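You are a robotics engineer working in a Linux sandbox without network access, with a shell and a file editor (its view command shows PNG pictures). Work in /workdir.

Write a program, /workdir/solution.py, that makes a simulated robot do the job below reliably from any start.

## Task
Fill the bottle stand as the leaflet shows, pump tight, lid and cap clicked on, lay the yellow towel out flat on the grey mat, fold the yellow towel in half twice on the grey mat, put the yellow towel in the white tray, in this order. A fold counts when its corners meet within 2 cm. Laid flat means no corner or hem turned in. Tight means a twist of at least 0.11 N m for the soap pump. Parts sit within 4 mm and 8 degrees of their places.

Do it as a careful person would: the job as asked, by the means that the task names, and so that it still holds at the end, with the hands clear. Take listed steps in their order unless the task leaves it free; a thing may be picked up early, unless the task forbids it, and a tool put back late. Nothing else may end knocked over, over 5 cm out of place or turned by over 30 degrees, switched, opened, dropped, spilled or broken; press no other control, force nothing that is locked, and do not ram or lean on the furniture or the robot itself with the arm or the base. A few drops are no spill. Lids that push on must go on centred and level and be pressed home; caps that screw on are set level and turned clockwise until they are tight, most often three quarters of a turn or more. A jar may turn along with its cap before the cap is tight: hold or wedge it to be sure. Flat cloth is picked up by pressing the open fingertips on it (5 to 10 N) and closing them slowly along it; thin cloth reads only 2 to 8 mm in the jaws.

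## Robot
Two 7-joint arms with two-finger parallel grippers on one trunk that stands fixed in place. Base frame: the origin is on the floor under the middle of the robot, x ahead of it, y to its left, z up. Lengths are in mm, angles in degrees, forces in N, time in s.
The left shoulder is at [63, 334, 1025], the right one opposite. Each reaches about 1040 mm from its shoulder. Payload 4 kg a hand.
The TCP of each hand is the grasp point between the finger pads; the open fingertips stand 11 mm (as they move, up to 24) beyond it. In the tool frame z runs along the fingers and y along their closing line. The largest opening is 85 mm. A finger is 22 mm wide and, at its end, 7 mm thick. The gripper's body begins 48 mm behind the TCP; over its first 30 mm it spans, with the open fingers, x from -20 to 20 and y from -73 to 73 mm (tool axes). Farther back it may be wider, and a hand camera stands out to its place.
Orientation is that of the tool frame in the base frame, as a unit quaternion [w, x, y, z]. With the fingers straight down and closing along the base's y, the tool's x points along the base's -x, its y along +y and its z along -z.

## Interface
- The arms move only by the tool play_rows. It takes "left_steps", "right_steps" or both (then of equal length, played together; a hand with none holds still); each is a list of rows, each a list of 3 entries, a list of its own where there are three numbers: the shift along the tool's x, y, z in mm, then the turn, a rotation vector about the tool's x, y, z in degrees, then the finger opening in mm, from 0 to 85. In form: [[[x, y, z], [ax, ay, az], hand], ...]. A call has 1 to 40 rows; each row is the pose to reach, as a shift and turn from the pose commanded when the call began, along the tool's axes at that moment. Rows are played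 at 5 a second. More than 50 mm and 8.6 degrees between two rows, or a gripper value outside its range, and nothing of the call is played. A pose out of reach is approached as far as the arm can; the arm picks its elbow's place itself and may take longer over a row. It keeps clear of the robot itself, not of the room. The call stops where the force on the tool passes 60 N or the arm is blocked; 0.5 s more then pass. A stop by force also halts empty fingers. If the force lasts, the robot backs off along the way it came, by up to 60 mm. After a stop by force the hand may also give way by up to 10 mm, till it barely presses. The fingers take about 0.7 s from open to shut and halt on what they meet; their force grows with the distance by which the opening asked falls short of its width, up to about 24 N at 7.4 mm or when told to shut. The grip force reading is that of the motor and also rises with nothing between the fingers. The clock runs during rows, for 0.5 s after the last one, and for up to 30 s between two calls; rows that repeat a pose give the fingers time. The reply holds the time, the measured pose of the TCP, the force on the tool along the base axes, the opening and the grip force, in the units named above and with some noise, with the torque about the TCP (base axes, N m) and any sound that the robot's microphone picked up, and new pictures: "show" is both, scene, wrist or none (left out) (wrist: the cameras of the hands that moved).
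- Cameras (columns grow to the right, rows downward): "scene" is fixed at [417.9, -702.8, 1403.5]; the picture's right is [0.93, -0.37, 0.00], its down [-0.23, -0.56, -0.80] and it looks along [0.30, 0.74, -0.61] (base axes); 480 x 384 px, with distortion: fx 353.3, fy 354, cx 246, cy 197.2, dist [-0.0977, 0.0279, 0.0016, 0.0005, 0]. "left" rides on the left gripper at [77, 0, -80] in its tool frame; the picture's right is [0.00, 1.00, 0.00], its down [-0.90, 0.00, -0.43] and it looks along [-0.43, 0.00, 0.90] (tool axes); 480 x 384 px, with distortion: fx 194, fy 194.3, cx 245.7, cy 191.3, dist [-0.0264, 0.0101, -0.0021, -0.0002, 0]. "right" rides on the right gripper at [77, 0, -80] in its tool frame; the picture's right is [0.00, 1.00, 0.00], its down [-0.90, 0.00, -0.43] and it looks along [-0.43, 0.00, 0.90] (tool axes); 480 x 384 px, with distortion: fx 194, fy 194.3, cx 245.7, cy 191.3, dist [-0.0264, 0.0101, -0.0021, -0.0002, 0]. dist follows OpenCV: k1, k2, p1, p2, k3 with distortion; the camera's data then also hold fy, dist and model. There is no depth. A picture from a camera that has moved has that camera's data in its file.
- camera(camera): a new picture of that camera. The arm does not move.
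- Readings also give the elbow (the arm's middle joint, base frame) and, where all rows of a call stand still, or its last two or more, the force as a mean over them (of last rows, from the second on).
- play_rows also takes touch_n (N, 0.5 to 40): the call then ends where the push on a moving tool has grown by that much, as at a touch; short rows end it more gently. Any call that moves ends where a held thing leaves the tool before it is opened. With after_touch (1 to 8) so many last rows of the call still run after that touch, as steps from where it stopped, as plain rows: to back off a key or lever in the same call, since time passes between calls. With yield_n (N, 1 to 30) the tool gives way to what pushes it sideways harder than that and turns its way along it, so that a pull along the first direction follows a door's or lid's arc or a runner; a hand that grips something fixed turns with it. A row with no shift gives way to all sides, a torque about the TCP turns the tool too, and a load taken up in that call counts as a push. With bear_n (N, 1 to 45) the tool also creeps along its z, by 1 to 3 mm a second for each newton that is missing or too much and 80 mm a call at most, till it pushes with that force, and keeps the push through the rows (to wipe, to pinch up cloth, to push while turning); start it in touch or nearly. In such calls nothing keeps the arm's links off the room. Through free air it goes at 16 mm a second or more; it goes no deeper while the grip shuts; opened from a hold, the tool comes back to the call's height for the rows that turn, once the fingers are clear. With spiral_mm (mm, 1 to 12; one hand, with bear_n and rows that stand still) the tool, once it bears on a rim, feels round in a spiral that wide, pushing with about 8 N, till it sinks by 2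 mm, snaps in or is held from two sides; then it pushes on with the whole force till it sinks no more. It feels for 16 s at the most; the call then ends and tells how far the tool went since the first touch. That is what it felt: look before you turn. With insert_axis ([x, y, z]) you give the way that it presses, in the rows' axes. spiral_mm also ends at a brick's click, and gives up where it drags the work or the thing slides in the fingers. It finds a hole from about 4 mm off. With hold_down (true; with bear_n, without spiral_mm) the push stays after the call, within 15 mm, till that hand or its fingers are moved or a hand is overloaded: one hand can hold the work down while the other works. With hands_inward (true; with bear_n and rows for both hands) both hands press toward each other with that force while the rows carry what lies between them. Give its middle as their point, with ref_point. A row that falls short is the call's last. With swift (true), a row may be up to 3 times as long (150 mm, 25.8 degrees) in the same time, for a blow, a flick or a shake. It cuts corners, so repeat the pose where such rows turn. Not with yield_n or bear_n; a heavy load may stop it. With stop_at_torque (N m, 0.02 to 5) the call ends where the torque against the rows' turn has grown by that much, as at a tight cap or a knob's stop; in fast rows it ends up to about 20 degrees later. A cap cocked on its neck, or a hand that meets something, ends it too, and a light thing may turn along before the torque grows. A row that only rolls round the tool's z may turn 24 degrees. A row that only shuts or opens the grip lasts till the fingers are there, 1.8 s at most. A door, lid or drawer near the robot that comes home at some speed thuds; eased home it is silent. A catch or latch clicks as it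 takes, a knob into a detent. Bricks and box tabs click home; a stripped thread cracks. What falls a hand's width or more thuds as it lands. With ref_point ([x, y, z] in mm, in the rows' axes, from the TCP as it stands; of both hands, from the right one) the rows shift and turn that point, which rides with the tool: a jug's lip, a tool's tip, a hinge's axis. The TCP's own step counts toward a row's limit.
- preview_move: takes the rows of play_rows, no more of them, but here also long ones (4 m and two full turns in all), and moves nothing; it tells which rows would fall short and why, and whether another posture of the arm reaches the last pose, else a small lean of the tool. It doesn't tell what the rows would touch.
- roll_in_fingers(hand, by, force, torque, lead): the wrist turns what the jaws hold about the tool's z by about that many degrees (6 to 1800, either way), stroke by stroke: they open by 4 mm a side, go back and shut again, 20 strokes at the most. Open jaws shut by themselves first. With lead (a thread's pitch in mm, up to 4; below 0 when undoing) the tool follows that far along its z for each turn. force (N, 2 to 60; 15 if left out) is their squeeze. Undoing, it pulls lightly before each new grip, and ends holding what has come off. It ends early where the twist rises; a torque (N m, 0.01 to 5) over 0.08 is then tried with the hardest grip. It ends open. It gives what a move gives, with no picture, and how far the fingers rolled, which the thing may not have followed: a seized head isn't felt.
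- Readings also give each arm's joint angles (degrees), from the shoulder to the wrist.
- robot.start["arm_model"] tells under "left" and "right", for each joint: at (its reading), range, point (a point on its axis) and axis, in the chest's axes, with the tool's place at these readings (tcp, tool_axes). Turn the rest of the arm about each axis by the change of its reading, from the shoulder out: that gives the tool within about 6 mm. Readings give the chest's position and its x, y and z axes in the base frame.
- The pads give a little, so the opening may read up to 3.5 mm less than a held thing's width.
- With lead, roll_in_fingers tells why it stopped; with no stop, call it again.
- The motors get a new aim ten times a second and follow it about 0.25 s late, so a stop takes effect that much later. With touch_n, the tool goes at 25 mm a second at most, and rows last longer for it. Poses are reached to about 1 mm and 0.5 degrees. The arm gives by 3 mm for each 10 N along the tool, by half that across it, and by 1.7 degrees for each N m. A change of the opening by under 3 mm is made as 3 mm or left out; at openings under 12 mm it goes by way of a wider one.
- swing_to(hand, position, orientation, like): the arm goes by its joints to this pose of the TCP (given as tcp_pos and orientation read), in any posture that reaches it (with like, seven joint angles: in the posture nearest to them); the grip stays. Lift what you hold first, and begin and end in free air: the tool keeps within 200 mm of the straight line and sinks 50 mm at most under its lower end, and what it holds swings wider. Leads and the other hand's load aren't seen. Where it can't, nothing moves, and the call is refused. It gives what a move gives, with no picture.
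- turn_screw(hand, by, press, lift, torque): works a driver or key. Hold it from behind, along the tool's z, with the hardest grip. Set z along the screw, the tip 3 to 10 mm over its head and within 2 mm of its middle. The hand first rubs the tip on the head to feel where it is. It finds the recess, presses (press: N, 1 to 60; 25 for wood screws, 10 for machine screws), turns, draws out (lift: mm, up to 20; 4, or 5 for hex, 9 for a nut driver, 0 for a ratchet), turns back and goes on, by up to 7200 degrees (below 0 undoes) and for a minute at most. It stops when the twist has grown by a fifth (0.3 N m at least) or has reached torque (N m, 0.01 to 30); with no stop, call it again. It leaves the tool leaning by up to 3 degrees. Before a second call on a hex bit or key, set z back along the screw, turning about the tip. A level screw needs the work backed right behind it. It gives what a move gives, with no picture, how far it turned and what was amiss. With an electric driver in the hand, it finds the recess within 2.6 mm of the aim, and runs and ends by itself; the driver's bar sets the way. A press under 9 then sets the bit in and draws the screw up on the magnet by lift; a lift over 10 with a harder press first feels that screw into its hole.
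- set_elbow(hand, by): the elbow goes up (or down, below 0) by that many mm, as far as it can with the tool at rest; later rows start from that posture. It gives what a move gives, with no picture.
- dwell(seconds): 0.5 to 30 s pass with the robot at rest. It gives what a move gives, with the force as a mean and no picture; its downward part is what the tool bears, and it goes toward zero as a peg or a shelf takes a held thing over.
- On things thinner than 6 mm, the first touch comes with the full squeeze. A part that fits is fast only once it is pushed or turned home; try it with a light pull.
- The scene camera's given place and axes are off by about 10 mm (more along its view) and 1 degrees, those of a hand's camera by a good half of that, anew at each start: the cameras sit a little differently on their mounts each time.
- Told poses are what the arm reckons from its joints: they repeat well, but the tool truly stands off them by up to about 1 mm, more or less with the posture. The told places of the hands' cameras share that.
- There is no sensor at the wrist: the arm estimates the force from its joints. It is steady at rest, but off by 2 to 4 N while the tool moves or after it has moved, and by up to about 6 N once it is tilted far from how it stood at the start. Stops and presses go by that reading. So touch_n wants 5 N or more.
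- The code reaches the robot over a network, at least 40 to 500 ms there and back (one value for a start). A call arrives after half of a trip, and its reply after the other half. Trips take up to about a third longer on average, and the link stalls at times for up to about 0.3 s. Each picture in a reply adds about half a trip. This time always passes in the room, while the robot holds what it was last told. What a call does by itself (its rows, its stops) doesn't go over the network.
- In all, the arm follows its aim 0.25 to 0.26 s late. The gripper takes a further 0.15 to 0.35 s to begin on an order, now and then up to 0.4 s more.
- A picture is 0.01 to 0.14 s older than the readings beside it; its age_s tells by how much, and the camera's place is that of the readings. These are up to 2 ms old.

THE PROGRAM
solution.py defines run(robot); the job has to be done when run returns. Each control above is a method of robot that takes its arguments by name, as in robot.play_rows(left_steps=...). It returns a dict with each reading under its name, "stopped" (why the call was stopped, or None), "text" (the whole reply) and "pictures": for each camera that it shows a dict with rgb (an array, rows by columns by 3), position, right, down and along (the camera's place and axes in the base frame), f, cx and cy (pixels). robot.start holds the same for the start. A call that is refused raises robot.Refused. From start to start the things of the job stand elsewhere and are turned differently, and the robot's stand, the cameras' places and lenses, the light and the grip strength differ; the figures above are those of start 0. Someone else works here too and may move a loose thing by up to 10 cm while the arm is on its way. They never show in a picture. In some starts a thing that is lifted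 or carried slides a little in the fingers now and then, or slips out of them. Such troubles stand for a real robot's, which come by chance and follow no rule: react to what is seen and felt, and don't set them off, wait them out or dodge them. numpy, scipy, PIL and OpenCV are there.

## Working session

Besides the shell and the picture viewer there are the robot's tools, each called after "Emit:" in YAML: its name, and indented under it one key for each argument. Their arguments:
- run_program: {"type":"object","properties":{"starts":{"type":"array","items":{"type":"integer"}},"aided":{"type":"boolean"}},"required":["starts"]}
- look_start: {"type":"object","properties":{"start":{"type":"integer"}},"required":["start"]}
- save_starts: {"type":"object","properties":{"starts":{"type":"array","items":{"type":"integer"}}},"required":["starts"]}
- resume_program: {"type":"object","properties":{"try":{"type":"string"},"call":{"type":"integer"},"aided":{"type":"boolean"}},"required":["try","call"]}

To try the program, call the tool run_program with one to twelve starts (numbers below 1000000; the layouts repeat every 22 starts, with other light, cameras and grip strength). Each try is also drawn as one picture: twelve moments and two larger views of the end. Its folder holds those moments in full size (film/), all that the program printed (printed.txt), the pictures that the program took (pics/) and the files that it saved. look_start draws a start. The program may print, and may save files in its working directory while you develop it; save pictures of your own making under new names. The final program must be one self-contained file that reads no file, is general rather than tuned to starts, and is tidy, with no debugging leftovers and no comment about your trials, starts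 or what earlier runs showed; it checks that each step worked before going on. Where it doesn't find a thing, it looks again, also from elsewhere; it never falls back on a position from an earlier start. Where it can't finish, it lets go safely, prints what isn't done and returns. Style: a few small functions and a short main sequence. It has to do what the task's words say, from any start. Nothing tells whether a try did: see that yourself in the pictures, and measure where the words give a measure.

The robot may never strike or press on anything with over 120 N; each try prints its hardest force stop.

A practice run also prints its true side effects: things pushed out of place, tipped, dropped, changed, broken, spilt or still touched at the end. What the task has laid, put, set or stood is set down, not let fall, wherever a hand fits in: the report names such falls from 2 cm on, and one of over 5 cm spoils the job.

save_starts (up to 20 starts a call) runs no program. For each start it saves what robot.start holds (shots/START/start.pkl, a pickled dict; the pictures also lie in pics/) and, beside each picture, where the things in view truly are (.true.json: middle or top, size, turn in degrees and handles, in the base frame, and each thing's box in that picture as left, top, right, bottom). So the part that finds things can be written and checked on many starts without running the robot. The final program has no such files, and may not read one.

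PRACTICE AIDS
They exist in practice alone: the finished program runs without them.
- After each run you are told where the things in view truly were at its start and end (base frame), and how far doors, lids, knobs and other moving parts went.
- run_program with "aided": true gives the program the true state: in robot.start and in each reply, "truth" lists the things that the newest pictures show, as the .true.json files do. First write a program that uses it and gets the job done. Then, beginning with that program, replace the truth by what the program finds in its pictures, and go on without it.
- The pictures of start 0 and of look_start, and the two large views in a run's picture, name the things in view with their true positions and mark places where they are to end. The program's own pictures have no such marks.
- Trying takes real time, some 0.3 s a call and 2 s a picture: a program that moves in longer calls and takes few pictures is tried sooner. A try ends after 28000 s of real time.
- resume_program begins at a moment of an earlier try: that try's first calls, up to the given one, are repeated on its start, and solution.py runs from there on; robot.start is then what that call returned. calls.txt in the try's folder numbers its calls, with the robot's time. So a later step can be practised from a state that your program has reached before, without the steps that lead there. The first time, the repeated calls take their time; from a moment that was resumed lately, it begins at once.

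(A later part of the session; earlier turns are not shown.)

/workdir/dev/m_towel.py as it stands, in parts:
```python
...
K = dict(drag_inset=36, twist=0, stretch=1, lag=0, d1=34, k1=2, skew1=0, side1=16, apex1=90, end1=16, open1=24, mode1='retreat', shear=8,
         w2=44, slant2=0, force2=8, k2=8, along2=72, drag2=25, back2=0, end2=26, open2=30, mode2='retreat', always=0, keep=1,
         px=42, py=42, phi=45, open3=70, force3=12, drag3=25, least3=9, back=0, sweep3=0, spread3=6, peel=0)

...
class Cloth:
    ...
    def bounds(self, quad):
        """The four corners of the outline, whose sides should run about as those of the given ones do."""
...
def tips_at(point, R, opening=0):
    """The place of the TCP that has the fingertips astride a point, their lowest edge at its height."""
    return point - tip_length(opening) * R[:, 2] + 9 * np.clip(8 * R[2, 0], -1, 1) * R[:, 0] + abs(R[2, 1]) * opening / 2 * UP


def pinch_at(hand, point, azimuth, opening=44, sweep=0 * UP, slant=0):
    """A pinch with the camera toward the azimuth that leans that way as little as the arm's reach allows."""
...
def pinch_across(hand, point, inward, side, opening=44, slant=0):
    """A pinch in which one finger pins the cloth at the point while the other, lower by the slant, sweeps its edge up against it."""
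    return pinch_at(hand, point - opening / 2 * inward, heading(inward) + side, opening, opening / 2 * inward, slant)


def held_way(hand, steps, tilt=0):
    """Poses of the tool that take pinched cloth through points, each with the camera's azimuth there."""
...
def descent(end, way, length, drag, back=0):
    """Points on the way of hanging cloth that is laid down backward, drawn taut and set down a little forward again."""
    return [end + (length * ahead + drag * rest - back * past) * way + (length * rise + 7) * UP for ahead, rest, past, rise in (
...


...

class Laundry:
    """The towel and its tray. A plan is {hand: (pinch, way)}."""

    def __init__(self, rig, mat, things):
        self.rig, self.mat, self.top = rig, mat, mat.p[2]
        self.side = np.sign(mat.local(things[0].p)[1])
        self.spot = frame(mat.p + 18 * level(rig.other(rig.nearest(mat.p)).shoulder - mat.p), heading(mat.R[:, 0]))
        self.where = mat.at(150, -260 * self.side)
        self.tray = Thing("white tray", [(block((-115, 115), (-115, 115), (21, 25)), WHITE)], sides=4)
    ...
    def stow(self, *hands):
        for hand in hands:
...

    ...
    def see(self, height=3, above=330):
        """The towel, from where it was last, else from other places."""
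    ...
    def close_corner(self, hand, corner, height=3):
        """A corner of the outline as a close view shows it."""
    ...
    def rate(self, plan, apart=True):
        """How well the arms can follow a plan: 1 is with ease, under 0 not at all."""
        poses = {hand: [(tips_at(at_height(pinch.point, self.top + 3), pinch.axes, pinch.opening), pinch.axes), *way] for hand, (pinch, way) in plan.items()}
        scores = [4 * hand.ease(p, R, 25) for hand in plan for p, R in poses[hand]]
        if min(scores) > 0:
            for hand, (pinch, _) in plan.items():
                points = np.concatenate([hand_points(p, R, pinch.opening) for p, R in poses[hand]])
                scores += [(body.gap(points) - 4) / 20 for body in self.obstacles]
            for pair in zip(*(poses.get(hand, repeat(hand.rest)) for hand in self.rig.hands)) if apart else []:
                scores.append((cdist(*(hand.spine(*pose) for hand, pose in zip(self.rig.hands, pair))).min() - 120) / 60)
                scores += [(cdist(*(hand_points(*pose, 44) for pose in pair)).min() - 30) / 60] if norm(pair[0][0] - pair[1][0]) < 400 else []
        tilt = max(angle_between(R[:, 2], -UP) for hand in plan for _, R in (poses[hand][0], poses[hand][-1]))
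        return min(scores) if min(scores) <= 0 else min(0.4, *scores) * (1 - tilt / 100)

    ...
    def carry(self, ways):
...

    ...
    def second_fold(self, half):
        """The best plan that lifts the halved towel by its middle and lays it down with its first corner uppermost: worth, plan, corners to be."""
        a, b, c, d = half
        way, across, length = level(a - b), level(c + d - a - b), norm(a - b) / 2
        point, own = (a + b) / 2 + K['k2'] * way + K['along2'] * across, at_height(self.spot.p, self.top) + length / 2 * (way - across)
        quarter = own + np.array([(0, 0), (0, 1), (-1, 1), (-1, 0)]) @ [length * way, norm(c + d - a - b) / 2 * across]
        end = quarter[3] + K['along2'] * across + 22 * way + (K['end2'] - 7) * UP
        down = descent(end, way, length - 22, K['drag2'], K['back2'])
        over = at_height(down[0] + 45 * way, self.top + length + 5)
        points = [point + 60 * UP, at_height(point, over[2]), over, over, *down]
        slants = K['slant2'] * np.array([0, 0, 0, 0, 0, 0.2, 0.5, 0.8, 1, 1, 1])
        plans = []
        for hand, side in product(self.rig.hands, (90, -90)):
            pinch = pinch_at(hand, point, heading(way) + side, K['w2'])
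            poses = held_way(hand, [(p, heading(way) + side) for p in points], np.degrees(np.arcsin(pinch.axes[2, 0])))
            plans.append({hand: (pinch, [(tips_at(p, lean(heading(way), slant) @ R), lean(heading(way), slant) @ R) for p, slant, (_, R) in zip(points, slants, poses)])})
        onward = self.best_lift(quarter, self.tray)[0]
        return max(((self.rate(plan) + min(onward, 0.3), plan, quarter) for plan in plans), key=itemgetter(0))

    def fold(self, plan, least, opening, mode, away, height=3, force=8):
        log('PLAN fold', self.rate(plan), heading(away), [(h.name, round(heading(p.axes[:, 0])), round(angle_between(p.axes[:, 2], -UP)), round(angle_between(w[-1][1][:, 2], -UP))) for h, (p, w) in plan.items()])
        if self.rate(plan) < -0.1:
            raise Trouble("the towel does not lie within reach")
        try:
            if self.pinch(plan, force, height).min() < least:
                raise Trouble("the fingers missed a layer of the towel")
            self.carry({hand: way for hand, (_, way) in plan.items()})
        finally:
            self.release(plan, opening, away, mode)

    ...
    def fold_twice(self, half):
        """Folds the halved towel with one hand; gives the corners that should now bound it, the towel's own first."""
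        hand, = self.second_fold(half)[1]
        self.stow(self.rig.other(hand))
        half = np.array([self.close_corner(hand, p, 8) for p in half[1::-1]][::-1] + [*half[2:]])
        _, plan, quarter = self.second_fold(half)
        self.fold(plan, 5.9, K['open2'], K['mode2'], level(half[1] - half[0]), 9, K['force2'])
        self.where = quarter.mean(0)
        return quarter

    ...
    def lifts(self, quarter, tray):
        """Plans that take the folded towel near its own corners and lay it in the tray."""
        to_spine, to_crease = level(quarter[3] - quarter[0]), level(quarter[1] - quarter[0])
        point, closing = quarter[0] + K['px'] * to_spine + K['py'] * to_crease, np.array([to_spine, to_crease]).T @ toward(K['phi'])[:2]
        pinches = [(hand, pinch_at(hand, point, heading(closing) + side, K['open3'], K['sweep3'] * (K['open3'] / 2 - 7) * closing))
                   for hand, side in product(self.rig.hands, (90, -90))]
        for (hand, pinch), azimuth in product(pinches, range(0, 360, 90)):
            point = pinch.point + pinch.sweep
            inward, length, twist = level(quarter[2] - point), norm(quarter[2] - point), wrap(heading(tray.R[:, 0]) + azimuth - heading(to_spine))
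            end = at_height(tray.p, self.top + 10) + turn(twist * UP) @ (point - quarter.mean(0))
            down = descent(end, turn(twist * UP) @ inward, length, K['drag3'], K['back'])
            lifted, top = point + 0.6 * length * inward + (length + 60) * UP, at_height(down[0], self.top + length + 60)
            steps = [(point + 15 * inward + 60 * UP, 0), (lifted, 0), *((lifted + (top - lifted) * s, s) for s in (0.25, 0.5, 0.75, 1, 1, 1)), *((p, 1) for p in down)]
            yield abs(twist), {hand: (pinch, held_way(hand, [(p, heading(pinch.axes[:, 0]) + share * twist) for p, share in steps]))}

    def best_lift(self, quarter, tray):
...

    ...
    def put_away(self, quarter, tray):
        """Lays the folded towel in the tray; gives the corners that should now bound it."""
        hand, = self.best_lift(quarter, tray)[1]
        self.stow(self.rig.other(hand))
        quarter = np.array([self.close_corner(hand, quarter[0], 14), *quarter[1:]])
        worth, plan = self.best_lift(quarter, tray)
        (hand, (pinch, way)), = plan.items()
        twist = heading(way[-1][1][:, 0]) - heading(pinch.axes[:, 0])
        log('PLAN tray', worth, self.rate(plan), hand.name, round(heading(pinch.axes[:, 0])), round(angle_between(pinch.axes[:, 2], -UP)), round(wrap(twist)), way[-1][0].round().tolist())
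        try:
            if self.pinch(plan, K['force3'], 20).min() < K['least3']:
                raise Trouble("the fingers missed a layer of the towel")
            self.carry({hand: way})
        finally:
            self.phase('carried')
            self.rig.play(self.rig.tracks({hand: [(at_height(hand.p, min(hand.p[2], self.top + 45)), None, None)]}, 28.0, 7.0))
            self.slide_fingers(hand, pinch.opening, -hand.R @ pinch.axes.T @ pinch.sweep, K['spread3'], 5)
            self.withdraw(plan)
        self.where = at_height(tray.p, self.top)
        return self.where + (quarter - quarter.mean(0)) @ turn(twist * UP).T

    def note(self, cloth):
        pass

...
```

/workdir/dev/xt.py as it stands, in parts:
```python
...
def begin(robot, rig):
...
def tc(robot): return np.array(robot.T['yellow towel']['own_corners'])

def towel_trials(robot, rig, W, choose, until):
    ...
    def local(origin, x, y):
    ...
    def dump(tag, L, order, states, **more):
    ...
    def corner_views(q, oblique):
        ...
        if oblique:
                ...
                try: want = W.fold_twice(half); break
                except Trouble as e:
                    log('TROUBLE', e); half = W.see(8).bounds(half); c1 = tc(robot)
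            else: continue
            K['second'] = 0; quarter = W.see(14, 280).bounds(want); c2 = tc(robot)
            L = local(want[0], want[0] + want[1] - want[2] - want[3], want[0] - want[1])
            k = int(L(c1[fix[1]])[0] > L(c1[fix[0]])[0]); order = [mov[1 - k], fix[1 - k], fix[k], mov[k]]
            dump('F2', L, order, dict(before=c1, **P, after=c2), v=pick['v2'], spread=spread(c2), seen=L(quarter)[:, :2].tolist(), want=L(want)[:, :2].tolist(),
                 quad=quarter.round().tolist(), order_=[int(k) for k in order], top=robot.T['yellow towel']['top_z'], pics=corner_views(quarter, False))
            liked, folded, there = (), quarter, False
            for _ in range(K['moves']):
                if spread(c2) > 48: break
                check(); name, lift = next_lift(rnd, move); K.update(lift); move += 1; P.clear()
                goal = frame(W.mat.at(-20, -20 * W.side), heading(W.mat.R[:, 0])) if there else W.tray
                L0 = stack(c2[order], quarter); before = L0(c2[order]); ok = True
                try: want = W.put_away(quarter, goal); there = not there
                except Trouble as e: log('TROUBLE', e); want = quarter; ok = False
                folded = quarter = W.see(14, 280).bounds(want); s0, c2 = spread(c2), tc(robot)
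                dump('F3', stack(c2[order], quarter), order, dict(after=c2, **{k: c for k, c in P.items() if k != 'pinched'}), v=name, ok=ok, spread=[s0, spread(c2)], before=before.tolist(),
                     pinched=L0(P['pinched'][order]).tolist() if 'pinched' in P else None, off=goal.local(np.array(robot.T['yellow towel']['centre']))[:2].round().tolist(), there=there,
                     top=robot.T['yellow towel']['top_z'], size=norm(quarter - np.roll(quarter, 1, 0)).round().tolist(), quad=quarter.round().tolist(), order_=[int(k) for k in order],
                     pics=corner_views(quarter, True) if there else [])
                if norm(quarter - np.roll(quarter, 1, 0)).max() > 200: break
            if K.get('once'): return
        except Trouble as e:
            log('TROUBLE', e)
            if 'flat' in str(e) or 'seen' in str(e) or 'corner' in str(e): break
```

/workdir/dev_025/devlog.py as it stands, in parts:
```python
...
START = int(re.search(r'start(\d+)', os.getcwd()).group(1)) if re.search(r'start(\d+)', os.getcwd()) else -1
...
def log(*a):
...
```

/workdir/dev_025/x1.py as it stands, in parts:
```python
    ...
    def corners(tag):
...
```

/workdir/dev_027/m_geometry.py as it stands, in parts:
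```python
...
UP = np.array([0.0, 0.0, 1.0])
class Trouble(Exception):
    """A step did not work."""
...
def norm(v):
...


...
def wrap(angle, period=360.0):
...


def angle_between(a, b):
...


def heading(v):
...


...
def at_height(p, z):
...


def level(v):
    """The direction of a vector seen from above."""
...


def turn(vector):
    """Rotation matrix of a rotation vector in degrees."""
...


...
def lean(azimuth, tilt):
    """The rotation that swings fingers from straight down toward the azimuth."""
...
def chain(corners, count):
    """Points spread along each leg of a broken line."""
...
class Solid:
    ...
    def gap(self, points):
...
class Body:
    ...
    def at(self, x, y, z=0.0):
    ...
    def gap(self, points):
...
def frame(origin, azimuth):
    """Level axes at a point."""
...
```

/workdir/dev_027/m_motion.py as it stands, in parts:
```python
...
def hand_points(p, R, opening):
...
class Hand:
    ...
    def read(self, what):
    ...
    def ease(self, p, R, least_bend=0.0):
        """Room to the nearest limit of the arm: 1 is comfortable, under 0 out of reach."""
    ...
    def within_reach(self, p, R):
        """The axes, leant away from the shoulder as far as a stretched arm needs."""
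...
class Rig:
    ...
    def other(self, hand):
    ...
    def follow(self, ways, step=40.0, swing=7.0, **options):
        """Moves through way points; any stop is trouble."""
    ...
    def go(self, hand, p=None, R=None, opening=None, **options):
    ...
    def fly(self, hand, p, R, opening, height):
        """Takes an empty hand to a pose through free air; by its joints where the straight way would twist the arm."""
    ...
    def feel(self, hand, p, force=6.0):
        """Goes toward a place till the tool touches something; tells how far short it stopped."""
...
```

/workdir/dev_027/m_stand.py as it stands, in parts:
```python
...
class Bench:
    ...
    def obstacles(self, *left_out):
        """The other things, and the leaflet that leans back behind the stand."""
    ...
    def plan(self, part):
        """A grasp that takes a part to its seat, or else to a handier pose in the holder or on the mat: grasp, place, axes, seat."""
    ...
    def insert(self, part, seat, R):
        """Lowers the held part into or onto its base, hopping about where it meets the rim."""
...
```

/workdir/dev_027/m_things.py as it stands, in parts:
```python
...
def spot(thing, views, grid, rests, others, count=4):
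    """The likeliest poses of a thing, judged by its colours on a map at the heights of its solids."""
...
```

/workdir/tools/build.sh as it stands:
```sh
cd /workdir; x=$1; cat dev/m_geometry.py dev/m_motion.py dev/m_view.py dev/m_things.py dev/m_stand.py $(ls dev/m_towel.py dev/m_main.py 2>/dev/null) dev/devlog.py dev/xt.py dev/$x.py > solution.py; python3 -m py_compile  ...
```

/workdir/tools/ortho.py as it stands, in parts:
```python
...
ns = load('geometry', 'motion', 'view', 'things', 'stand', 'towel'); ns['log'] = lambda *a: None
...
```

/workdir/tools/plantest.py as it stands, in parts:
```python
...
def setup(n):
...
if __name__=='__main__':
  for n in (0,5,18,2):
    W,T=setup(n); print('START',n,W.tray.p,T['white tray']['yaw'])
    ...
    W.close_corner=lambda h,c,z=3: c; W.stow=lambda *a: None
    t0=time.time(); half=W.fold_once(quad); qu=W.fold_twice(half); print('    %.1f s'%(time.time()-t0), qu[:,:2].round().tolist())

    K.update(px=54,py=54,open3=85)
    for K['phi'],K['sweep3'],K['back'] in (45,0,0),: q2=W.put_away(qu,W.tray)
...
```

```bash
cd /workdir; python3 - <<'E'
p='dev/m_towel.py'; s=open(p).read()
old=s[s.index("        end = quarter[3] + K['along2']"):s.index("        onward = self.best_lift(quarter, self.tray)[0]")]
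new='''        plans = [{hand: (pinch, trailing_way(hand, pinch, quarter[3] + K['along2'] * across, way, length, 0, K['slant2'], K['end2'], K['drag2']))}
                 for hand, side in product(self.rig.hands, (90, -90)) for pinch in [pinch_at(hand, point, heading(way) + side, K['w2'])]]
'''
s=s.replace(old,new)
s=s.replace('''class Laundry:''','''def trailing_way(hand, pinch, end, way, length, twist, slant, height, drag):
    """Poses of the tool that lift cloth by a fold and lay it down trailing that way from the end, the fingers leaning along it."""
    start, azimuth = pinch.point + pinch.sweep, heading(pinch.axes[:, 0])
    down = descent(end + 22 * way + (height - 7) * UP, way, length - 22, drag)
    over = at_height(down[0] + 45 * way, end[2] + length + 5 + K['clear'])
    lifted = at_height(start, over[2]) + K['ahead'] * turn(-twist * UP) @ way
    steps = [(start + 0.3 * (lifted - start), 0), *((lifted + (over - lifted) * share, share) for share in (0, 0.33, 0.67, 1, 1)), *((p, 1) for p in down)]
    poses = held_way(hand, [(p, azimuth + share * twist) for p, share in steps], np.degrees(np.arcsin(pinch.axes[2, 0])) * (norm(end - start) < 200))
    leans = [lean(heading(way), slant * share) for share in (0, 0, 0, 0, 0, 0, 0, 0.2, 0.5, 0.8, 1, 1, 1)]
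    return [(tips_at(p, leant @ R), leant @ R) for (p, _), (_, R), leant in zip(steps, poses, leans)]


class Laundry:''')
s=s.replace('''        point, closing = quarter[0] + K['px']''','''        if K['spine']:
            for hand, side, azimuth in product(self.rig.hands, (90, -90), range(0, 360, 90)):
                pinch = pinch_across(hand, quarter[2:].mean(0) - K['px'] * to_spine, -to_spine, side, K['open3'], K['lean3'])
                twist, length = wrap(heading(tray.R[:, 0]) + azimuth - heading(to_spine)), norm(quarter[3] - quarter[0])
                way = -turn(twist * UP) @ to_spine
                yield abs(twist), {hand: (pinch, trailing_way(hand, pinch, at_height(tray.p, self.top) - (length / 2 + 8) * way, way, length, twist, K['slant3'], 20, K['drag3']))}
            return
        point, closing = quarter[0] + K['px']''')
s=s.replace("back=0, sweep3=0,","back=0, sweep3=0, spine=0, lean3=0, slant3=35, clear=0, ahead=0, push=45, wide=0, inset=22,")
s=s.replace('''        quarter = np.array([self.close_corner(hand, quarter[0], 14), *quarter[1:]])
''','''        if not K['spine']:
            quarter = np.array([self.close_corner(hand, quarter[0], 14), *quarter[1:]])
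''')
s=s.replace('''        try:
            if self.pinch(plan, K['force3'], 20).min() < K['least3']:
                raise Trouble("the fingers missed a layer of the towel")
            self.carry({hand: way})
        finally:
''','''        if K['spine']:
            K.update(clear=40, ahead=70); plan = self.best_lift(quarter, tray)[1]; K.update(clear=0, ahead=0)
            twist = next(heading(way[6][1][:, 0]) - heading(pinch.axes[:, 0]) for pinch, way in plan.values())
            self.fold(plan, K['least3'], 34, 'retreat', turn(twist * UP) @ level(quarter[3] - quarter[0]), 13, K['force3'])
            self.where = at_height(tray.p, self.top)
            return self.where + (quarter - quarter.mean(0)) @ turn(twist * UP).T
        try:
            if self.pinch(plan, K['force3'], 20).min() < K['least3']:
                raise Trouble("the fingers missed a layer of the towel")
            self.carry({hand: way})
        finally:
''')
s=s.replace('''    def note(self, cloth):''','''    def nudge(self, quarter, way, along):
        """Pushes the layers' edges flush, that way, beside the towel's own corners."""
        edge, opening = frame(quarter[0] + (K['inset'] + K['wide'] / 2) * along, heading(way)), K['wide']
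        depth, aside, _ = edge.local(self.cloth.ring).T
        start = at_height(edge.at(depth[abs(aside) < opening / 2 + 14].min() - 18, 0), self.top + 1.5)
        plans = []
        for hand, side in product(self.rig.hands, (0, 180) if opening else (0, 90, 180, -90)):
            pinch = pinch_at(hand, start, heading(way) + side, opening)
            plans.append({hand: (pinch, [(tips_at(start + run * way, hand.within_reach(start + run * way + 30 * UP, pinch.axes), opening),
                                         hand.within_reach(start + run * way + 30 * UP, pinch.axes)) for run in (0, K['push'] + 7)])})
        (hand, (pinch, poses)), = max(plans, key=lambda plan: self.rate(plan) + 0.02 * sum(norm(h.p - start) < 400 for h in plan)).items()
        self.stow(self.rig.other(hand))
        (p, R), (q, S) = poses
        self.rig.fly(hand, p + 45 * UP, R, opening, min(hand.p[2], self.top + 170))
        if self.rig.feel(hand, p) > 4:
            log('NUDGE blocked')
        else:
            self.rig.follow({hand: [(q, S, None)] * 4 + [(q - 12 * way, S, None)]}, step=8)
        log('NUDGE', hand.name, round(heading(R[:, 0]) - heading(way)), round(angle_between(R[:, 2], -UP)), hand.read('ft_force'))
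        self.rig.go(hand, hand.p + 50 * UP)

    def note(self, cloth):''')
open(p,'w').write(s)
p='dev/xt.py'; s=open(p).read()
s=s.replace('''            liked, folded, there = (), quarter, False
''','''            liked, folded, there = (), quarter, False
            def square():
                nonlocal quarter, c2
                name, kn = next_nudge(move); K.update(kn)
                for axis in 'xy':
                    to_spine, to_crease = level(quarter[3] + quarter[2] - quarter[0] - quarter[1]), level(quarter[1] + quarter[2] - quarter[0] - quarter[3])
                    before = stack(c2[order], quarter)(c2[order]); s0 = spread(c2); L0 = stack(c2[order], quarter)
                    if axis == 'y': K['push'] = 32
                    W.nudge(quarter, *((to_spine, to_crease) if axis == 'x' else (to_crease, to_spine)))
                    quarter = W.see(14, 280).bounds(quarter); c2 = tc(robot)
                    dump('F3', L0, order, dict(after=c2), v='n' + axis + name, ok=True, spread=[s0, spread(c2)], before=before.tolist(), off=(L0(c2[order])[0] - before[0])[:2].tolist(), there=there,
                         top=robot.T['yellow towel']['top_z'], size=norm(quarter - np.roll(quarter, 1, 0)).round().tolist(), quad=quarter.round().tolist(), order_=[int(k) for k in order])
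            if spread(c2) < 60: square()
''')
s=s.replace('''                if norm(quarter - np.roll(quarter, 1, 0)).max() > 200: break
''','''                if norm(quarter - np.roll(quarter, 1, 0)).max() > 200: break
                if spread(c2) < 60: square()
''')
s=s.replace("pics=corner_views(quarter, True) if there else []","pics=[]").replace("pics=corner_views(quarter, False))","pics=[])")
open(p,'w').write(s)
E
cat > dev/x17.py <<'E'

V2 = dict(T=dict(w2=44, slant2=35, k2=8, end2=18, open2=26, mode2='retreat', drag2=25),
          U=dict(w2=44, slant2=46, k2=6, end2=16, open2=24, mode2='retreat', drag2=25),
          S=dict(w2=36, slant2=42, k2=6, end2=16, open2=24, mode2='retreat', drag2=45))
LIFTS = dict(C=dict(spine=0, px=50, py=50, phi=45, open3=85, back=0, force3=12, spread3=8, least3=14.5),
             S=dict(spine=1, px=40, open3=50, lean3=0, slant3=35, force3=8, least3=6.5),
             R=dict(spine=1, px=52, open3=62, lean3=8, slant3=42, force3=8, least3=6.5))
NUDGES = dict(A=dict(wide=0, inset=22, push=45), B=dict(wide=50, inset=16, push=45))
TOWELS = (3, 10, 13, 18, 21, 5, 8, 16, 25, 32, 35, 54)
def choose(r, trial):
    k = TOWELS.index(START) + trial; b = 'TUS'[k % 3]
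    return {**V2[b], 'v1': 'A', 'v2': b, 'moves': 2, 'once': 1}
def next_lift(r, move):
    name = 'SRCS'[(TOWELS.index(START) + move) % 4]
    return name, LIFTS[name]
def next_nudge(move):
    name = 'AB'[(TOWELS.index(START) // 2 + move) % 2]
    return name, NUDGES[name]

def job(robot, rig):
    mat, B = begin(robot, rig)
    towel_trials(robot, rig, Laundry(rig, mat, [B.stand]), choose, 400)
E
sh tools/build.sh x17
python3 - <<'E'
p='/workdir/tools/plantest.py'; s=open(p).read()
s=s[:s.index("    K.update(px=54")]+'''    K.update(spine=1, px=40, open3=50, lean3=0, slant3=42); q2=W.put_away(qu,W.tray); print(q2[:,:2].round().tolist())
    W.put_away(q2,frame(W.mat.at(-20,-20),heading(W.mat.R[:,0]))); K['spine']=0
    W.rig.fly=lambda h,p,*a: print('   fly',p); W.rig.feel=lambda *a: 0; W.rig.follow=W.rig.go=lambda *a,**k: None; ns['log']=lambda *a: print('   ',*a)
    for q in qu,q2:
        W.cloth=types.SimpleNamespace(ring=chain([*q,q[0]],50))
        for K['wide'] in 0,50: W.nudge(q,level(q[3]-q[0]),level(q[1]-q[0]))
    ns['log']=lambda *a: print('   ',*a) if a[0][:4]=='PLAN' else None
'''
s=s.replace("for n in (0,5,18,2)","for n in (0,18)").replace("t0=time.time();","K.update(slant2=46,end2=16); t0=time.time();")
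open(p,'w').write(s)
E
python3 tools/plantest.py 2>&1 | cut -c1-200
```

```text
1915 solution.py
START 0 [ 632. -280.  740.] -87.0
    PLAN fold 0.336 0.0 [('left', 92, 0, 8), ('right', 92, 0, 16)]
       [('left', [811.0, 226.0, 787.0], 8), ('right', [807.0, -49.0, 787.0], 16)]
    PLAN fold 0.2112115930020965 90.0 [('left', 0, 12, 47)]
       [('left', [710.0, 155.0, 778.0], 47)]
    3.1 s [[778.0, 2.0], [632.0, 2.0], [632.0, 158.0], [778.0, 158.0]]
    PLAN tray -0.2448652777248467 -0.2388652777248467 right 0 24 3 [628.0, -200.0, 782.0]
    PLAN fold -0.2388652777248467 93.0 [('right', 0, 24, 42)]
Traceback (most recent call last):
  File "/workdir/tools/plantest.py", line 23, in <module>
    K.update(spine=1, px=40, open3=50, lean3=0, slant3=42); q2=W.put_away(qu,W.tray); print(q2[:,:2].round().tolist())
                                                               ~~~~~~~~~~^^^^^^^^^^^
  File "sol", line 1687, in put_away
  File "sol", line 1593, in fold
Trouble: the towel does not lie within reach
```

```bash
cd /workdir; cat > /tmp/t.py <<'E'
import sys; sys.path.insert(0,'/workdir/tools')
from plantest import *
W,T=setup(0)
K.update(spine=1, px=40, open3=50, lean3=0, slant3=42,clear=40,ahead=70)
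for qu in ([[778.0, 2.0], [632.0, 2.0], [632.0, 158.0], [778.0, 158.0]],[[778.0, 158.0], [632.0, 158.0], [632.0, 2.0], [778.0, 2.0]]):
  qu=np.c_[qu,[744]*4]
  for tw,plan in W.lifts(qu,W.tray):
    (h,(pinch,way)),=plan.items()
    if tw<100: print(h.name,round(tw),round(heading(pinch.axes[:,0])),round(W.rate(plan),2),round(min(h.ease(p,R,25) for p,R in way),2),int(np.argmin([h.ease(p,R,25) for p,R in way])), [round(float(min(b.gap(hand_points(p,R,pinch.opening)) for p,R in way))) for b in W.obstacles[-2:]])
E
python3 /tmp/t.py
```

```text
left 87 0 -14.86 -3.72 10 [8, 180]
left 3 0 -0.29 0.27 1 [-2, 180]
left 93 0 -0.27 0.03 9 [-1, 180]
left 87 -180 -14.86 -3.72 10 [8, 197]
left 3 -180 -0.29 0.12 9 [-2, 208]
left 93 -180 -0.27 0.27 1 [-1, 208]
right 87 0 -13.0 -3.25 12 [-1, 195]
right 3 0 -0.24 0.23 0 [-1, 195]
right 93 0 -1.29 -0.32 11 [-1, 195]
right 87 -180 -13.0 -3.25 12 [-1, 200]
right 3 -180 -1.2 -0.3 8 [-1, 200]
right 93 -180 -1.29 -0.32 11 [-1, 200]
left 3 180 -16.85 -4.21 10 [9, 208]
left 93 180 -14.86 -3.72 10 [8, 208]
left 87 180 -1.21 -0.3 2 [-1, 208]
left 3 0 -16.85 -4.21 10 [9, 180]
left 93 0 -14.86 -3.72 10 [8, 180]
left 87 0 -0.27 0.23 2 [-1, 180]
right 3 180 -1.29 -0.32 9 [-1, 200]
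right 93 180 -13.0 -3.25 12 [-1, 200]
right 87 180 -1.29 -0.32 11 [-1, 200]
right 3 0 -0.24 0.11 0 [-1, 188]
right 93 0 -13.0 -3.25 12 [-1, 188]
right 87 0 -1.29 -0.32 11 [-1, 188]
```

```bash
cd /workdir; python3 - <<'E'
p='dev/m_towel.py'; s=open(p).read()
s=s.replace("points = np.concatenate([hand_points(p, R, pinch.opening) for p, R in poses[hand]])","points = np.concatenate([hand_points(p, R, 10 if k else pinch.opening) for k, (p, R) in enumerate(poses[hand])])")
open(p,'w').write(s)
E
python3 /tmp/t.py | grep -v ' -1[0-9]\.\| -1\.'; python3 tools/plantest.py 2>&1 | cut -c1-200
```

```text
left 3 0 -0.1 0.27 1 [-2, 180]
left 93 0 -0.12 0.03 9 [-1, 180]
left 3 -180 -0.1 0.12 9 [-2, 208]
left 93 -180 -0.12 0.27 1 [-1, 208]
right 3 0 0.15 0.23 0 [-1, 195]
left 87 0 -0.12 0.23 2 [-1, 180]
right 3 0 0.15 0.11 0 [-1, 188]
START 0 [ 632. -280.  740.] -87.0
    PLAN fold 0.336 0.0 [('left', 92, 0, 8), ('right', 92, 0, 16)]
       [('left', [811.0, 226.0, 787.0], 8), ('right', [807.0, -49.0, 787.0], 16)]
    PLAN fold 0.2112115930020965 90.0 [('left', 0, 12, 47)]
       [('left', [710.0, 155.0, 778.0], 47)]
    3.0 s [[778.0, 2.0], [632.0, 2.0], [632.0, 158.0], [778.0, 158.0]]
    PLAN tray 0.1442703359813919 0.15027033598139192 right 0 24 3 [628.0, -200.0, 782.0]
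    PLAN fold 0.15027033598139192 93.0 [('right', 0, 24, 42)]
       [('right', [628.0, -200.0, 782.0], 42)]
[[709.0, -354.0], [563.0, -362.0], [555.0, -206.0], [701.0, -198.0]]
    PLAN tray 0.21150000000000002 0.21750000000000003 left 3 24 -3 [695.0, 150.0, 782.0]
    PLAN fold 0.21750000000000003 90.24136794910379 [('left', 3, 24, 42)]
       [('left', [695.0, 150.0, 782.0], 42)]
   fly [759.7 -15.8 816.1]
    NUDGE right 90 12 [0. 0. 0.]
   fly [730.9 -11.4 813. ]
    NUDGE right 0 12 [0. 0. 0.]
   fly [ 688.  -373.2  814.8]
    NUDGE right 0 0 [0. 0. 0.]
   fly [ 663.  -374.5  811.6]
    NUDGE right 0 0 [0. 0. 0.]
START 18 [ 182. -719.  740.] -138.0
    PLAN fold 0.0328336127720667 -135.0 [('left', -44, 12, 31), ('right', -44, 0, 0)]
       [('left', [316.0, -492.0, 788.0], 31), ('right', [500.0, -682.0, 787.0], 0)]
    PLAN fold -4.753561399392174 -44.99999999999999 [('right', -135, 0, 46)]
Traceback (most recent call last):
  File "/workdir/tools/plantest.py", line 21, in <module>
    K.update(slant2=46,end2=16); t0=time.time(); half=W.fold_once(quad); qu=W.fold_twice(half); print('    %.1f s'%(time.time()-t0), qu[:,:2].round().tolist())
                                                                            ~~~~~~~~~~~~^^^^^^
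  File "sol", line 1617, in fold_twice
  File "sol", line 1593, in fold
Trouble: the towel does not lie within reach
```

```bash
cd /workdir; python3 - <<'E'
p='dev/m_towel.py'; s=open(p).read()
old=s[s.index("        point, own = (a + b) / 2 + K['k2']"):s.index("    def fold(self, plan, least")]
new='''        point, plans = (a + b) / 2 + K['k2'] * way + K['along2'] * across, []
        for twist in 0, -45, 45, -90, 90:
            ahead, aside = turn(twist * UP) @ way, turn(twist * UP) @ across
            quarter = at_height(self.spot.p, self.top) + np.array([(1, -1), (1, 1), (-1, 1), (-1, -1)]) @ [length / 2 * ahead, norm(c + d - a - b) / 4 * aside]
            for hand, side in product(self.rig.hands, (90, -90)):
                pinch = pinch_at(hand, point, heading(way) + side, K['w2'])
                plan = {hand: (pinch, trailing_way(hand, pinch, quarter[3] + K['along2'] * aside, ahead, length, twist, K['slant2'], K['end2'], K['drag2']))}
                plans.append((self.rate(plan) - abs(twist) / 600, plan, quarter))
        return max(plans, key=itemgetter(0))

'''
s=s.replace(old,new)
s=s.replace("K['mode2'], level(half[1] - half[0]), 9","K['mode2'], level(quarter[3] - quarter[0]), 9")
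open(p,'w').write(s)
E
sed -i 's/for n in (0,18)/for n in (0,18,5)/' tools/plantest.py; python3 tools/plantest.py 2>&1 | cut -c1-200 | grep -v 'fly\|NUDGE\|^     *\[('
```

```text
START 0 [ 632. -280.  740.] -87.0
    PLAN fold 0.336 0.0 [('left', 92, 0, 8), ('right', 92, 0, 16)]
    PLAN fold 0.2112115930020965 90.0 [('left', 0, 12, 47)]
    2.6 s [[773.0, 2.0], [627.0, 2.0], [627.0, 158.0], [773.0, 158.0]]
    PLAN tray 0.1442703359813919 0.15027033598139192 right 0 20 3 [628.0, -200.0, 782.0]
    PLAN fold 0.15027033598139192 93.0 [('right', 0, 20, 42)]
[[709.0, -354.0], [563.0, -362.0], [555.0, -206.0], [701.0, -198.0]]
    PLAN tray 0.21150000000000002 0.21750000000000003 left 3 24 -3 [695.0, 150.0, 782.0]
    PLAN fold 0.21750000000000003 90.24136794910379 [('left', 3, 24, 42)]
START 18 [ 182. -719.  740.] -138.0
    PLAN fold 0.0328336127720667 -135.0 [('left', -44, 12, 31), ('right', -44, 0, 0)]
    PLAN fold 0.21600000000000003 -90.0 [('right', 45, 0, 46)]
    2.8 s [[413.0, -424.0], [569.0, -424.0], [569.0, -570.0], [413.0, -570.0]]
    PLAN tray 0.06240591895028548 0.14640591895028549 right 180 0 42 [232.0, -775.0, 782.0]
    PLAN fold 0.14640591895028549 -48.00000000000001 [('right', 180, 0, 42)]
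[[75.0, -717.0], [191.0, -613.0], [289.0, -721.0], [173.0, -825.0]]
    PLAN tray 0.05800000000000005 0.23200000000000004 right 42 0 -87 [418.0, -566.0, 782.0]
    PLAN fold 0.23200000000000004 -135.00000000000003 [('right', 42, 0, 42)]
START 5 [ 626. -435.  740.] -91.0
    PLAN fold 0.32800000000000007 0.0 [('left', -92, 0, 18), ('right', 88, 0, 8)]
    PLAN fold 0.2112115930020965 -90.0 [('right', 0, 12, 47)]
    2.6 s [[773.0, -22.0], [627.0, -22.0], [627.0, -178.0], [773.0, -178.0]]
    PLAN tray 0.1482703359813886 0.15027033598138861 right 0 0 -1 [625.0, -515.0, 782.0]
    PLAN fold 0.15027033598138861 -91.0 [('right', 0, 0, 42)]
[[700.0, -358.0], [554.0, -356.0], [552.0, -512.0], [698.0, -514.0]]
    PLAN tray 0.22999999999999982 0.23199999999999982 right -1 0 1 [695.0, -210.0, 782.0]
    PLAN fold 0.23199999999999982 -90.05383124386583 [('right', -1, 0, 42)]
```

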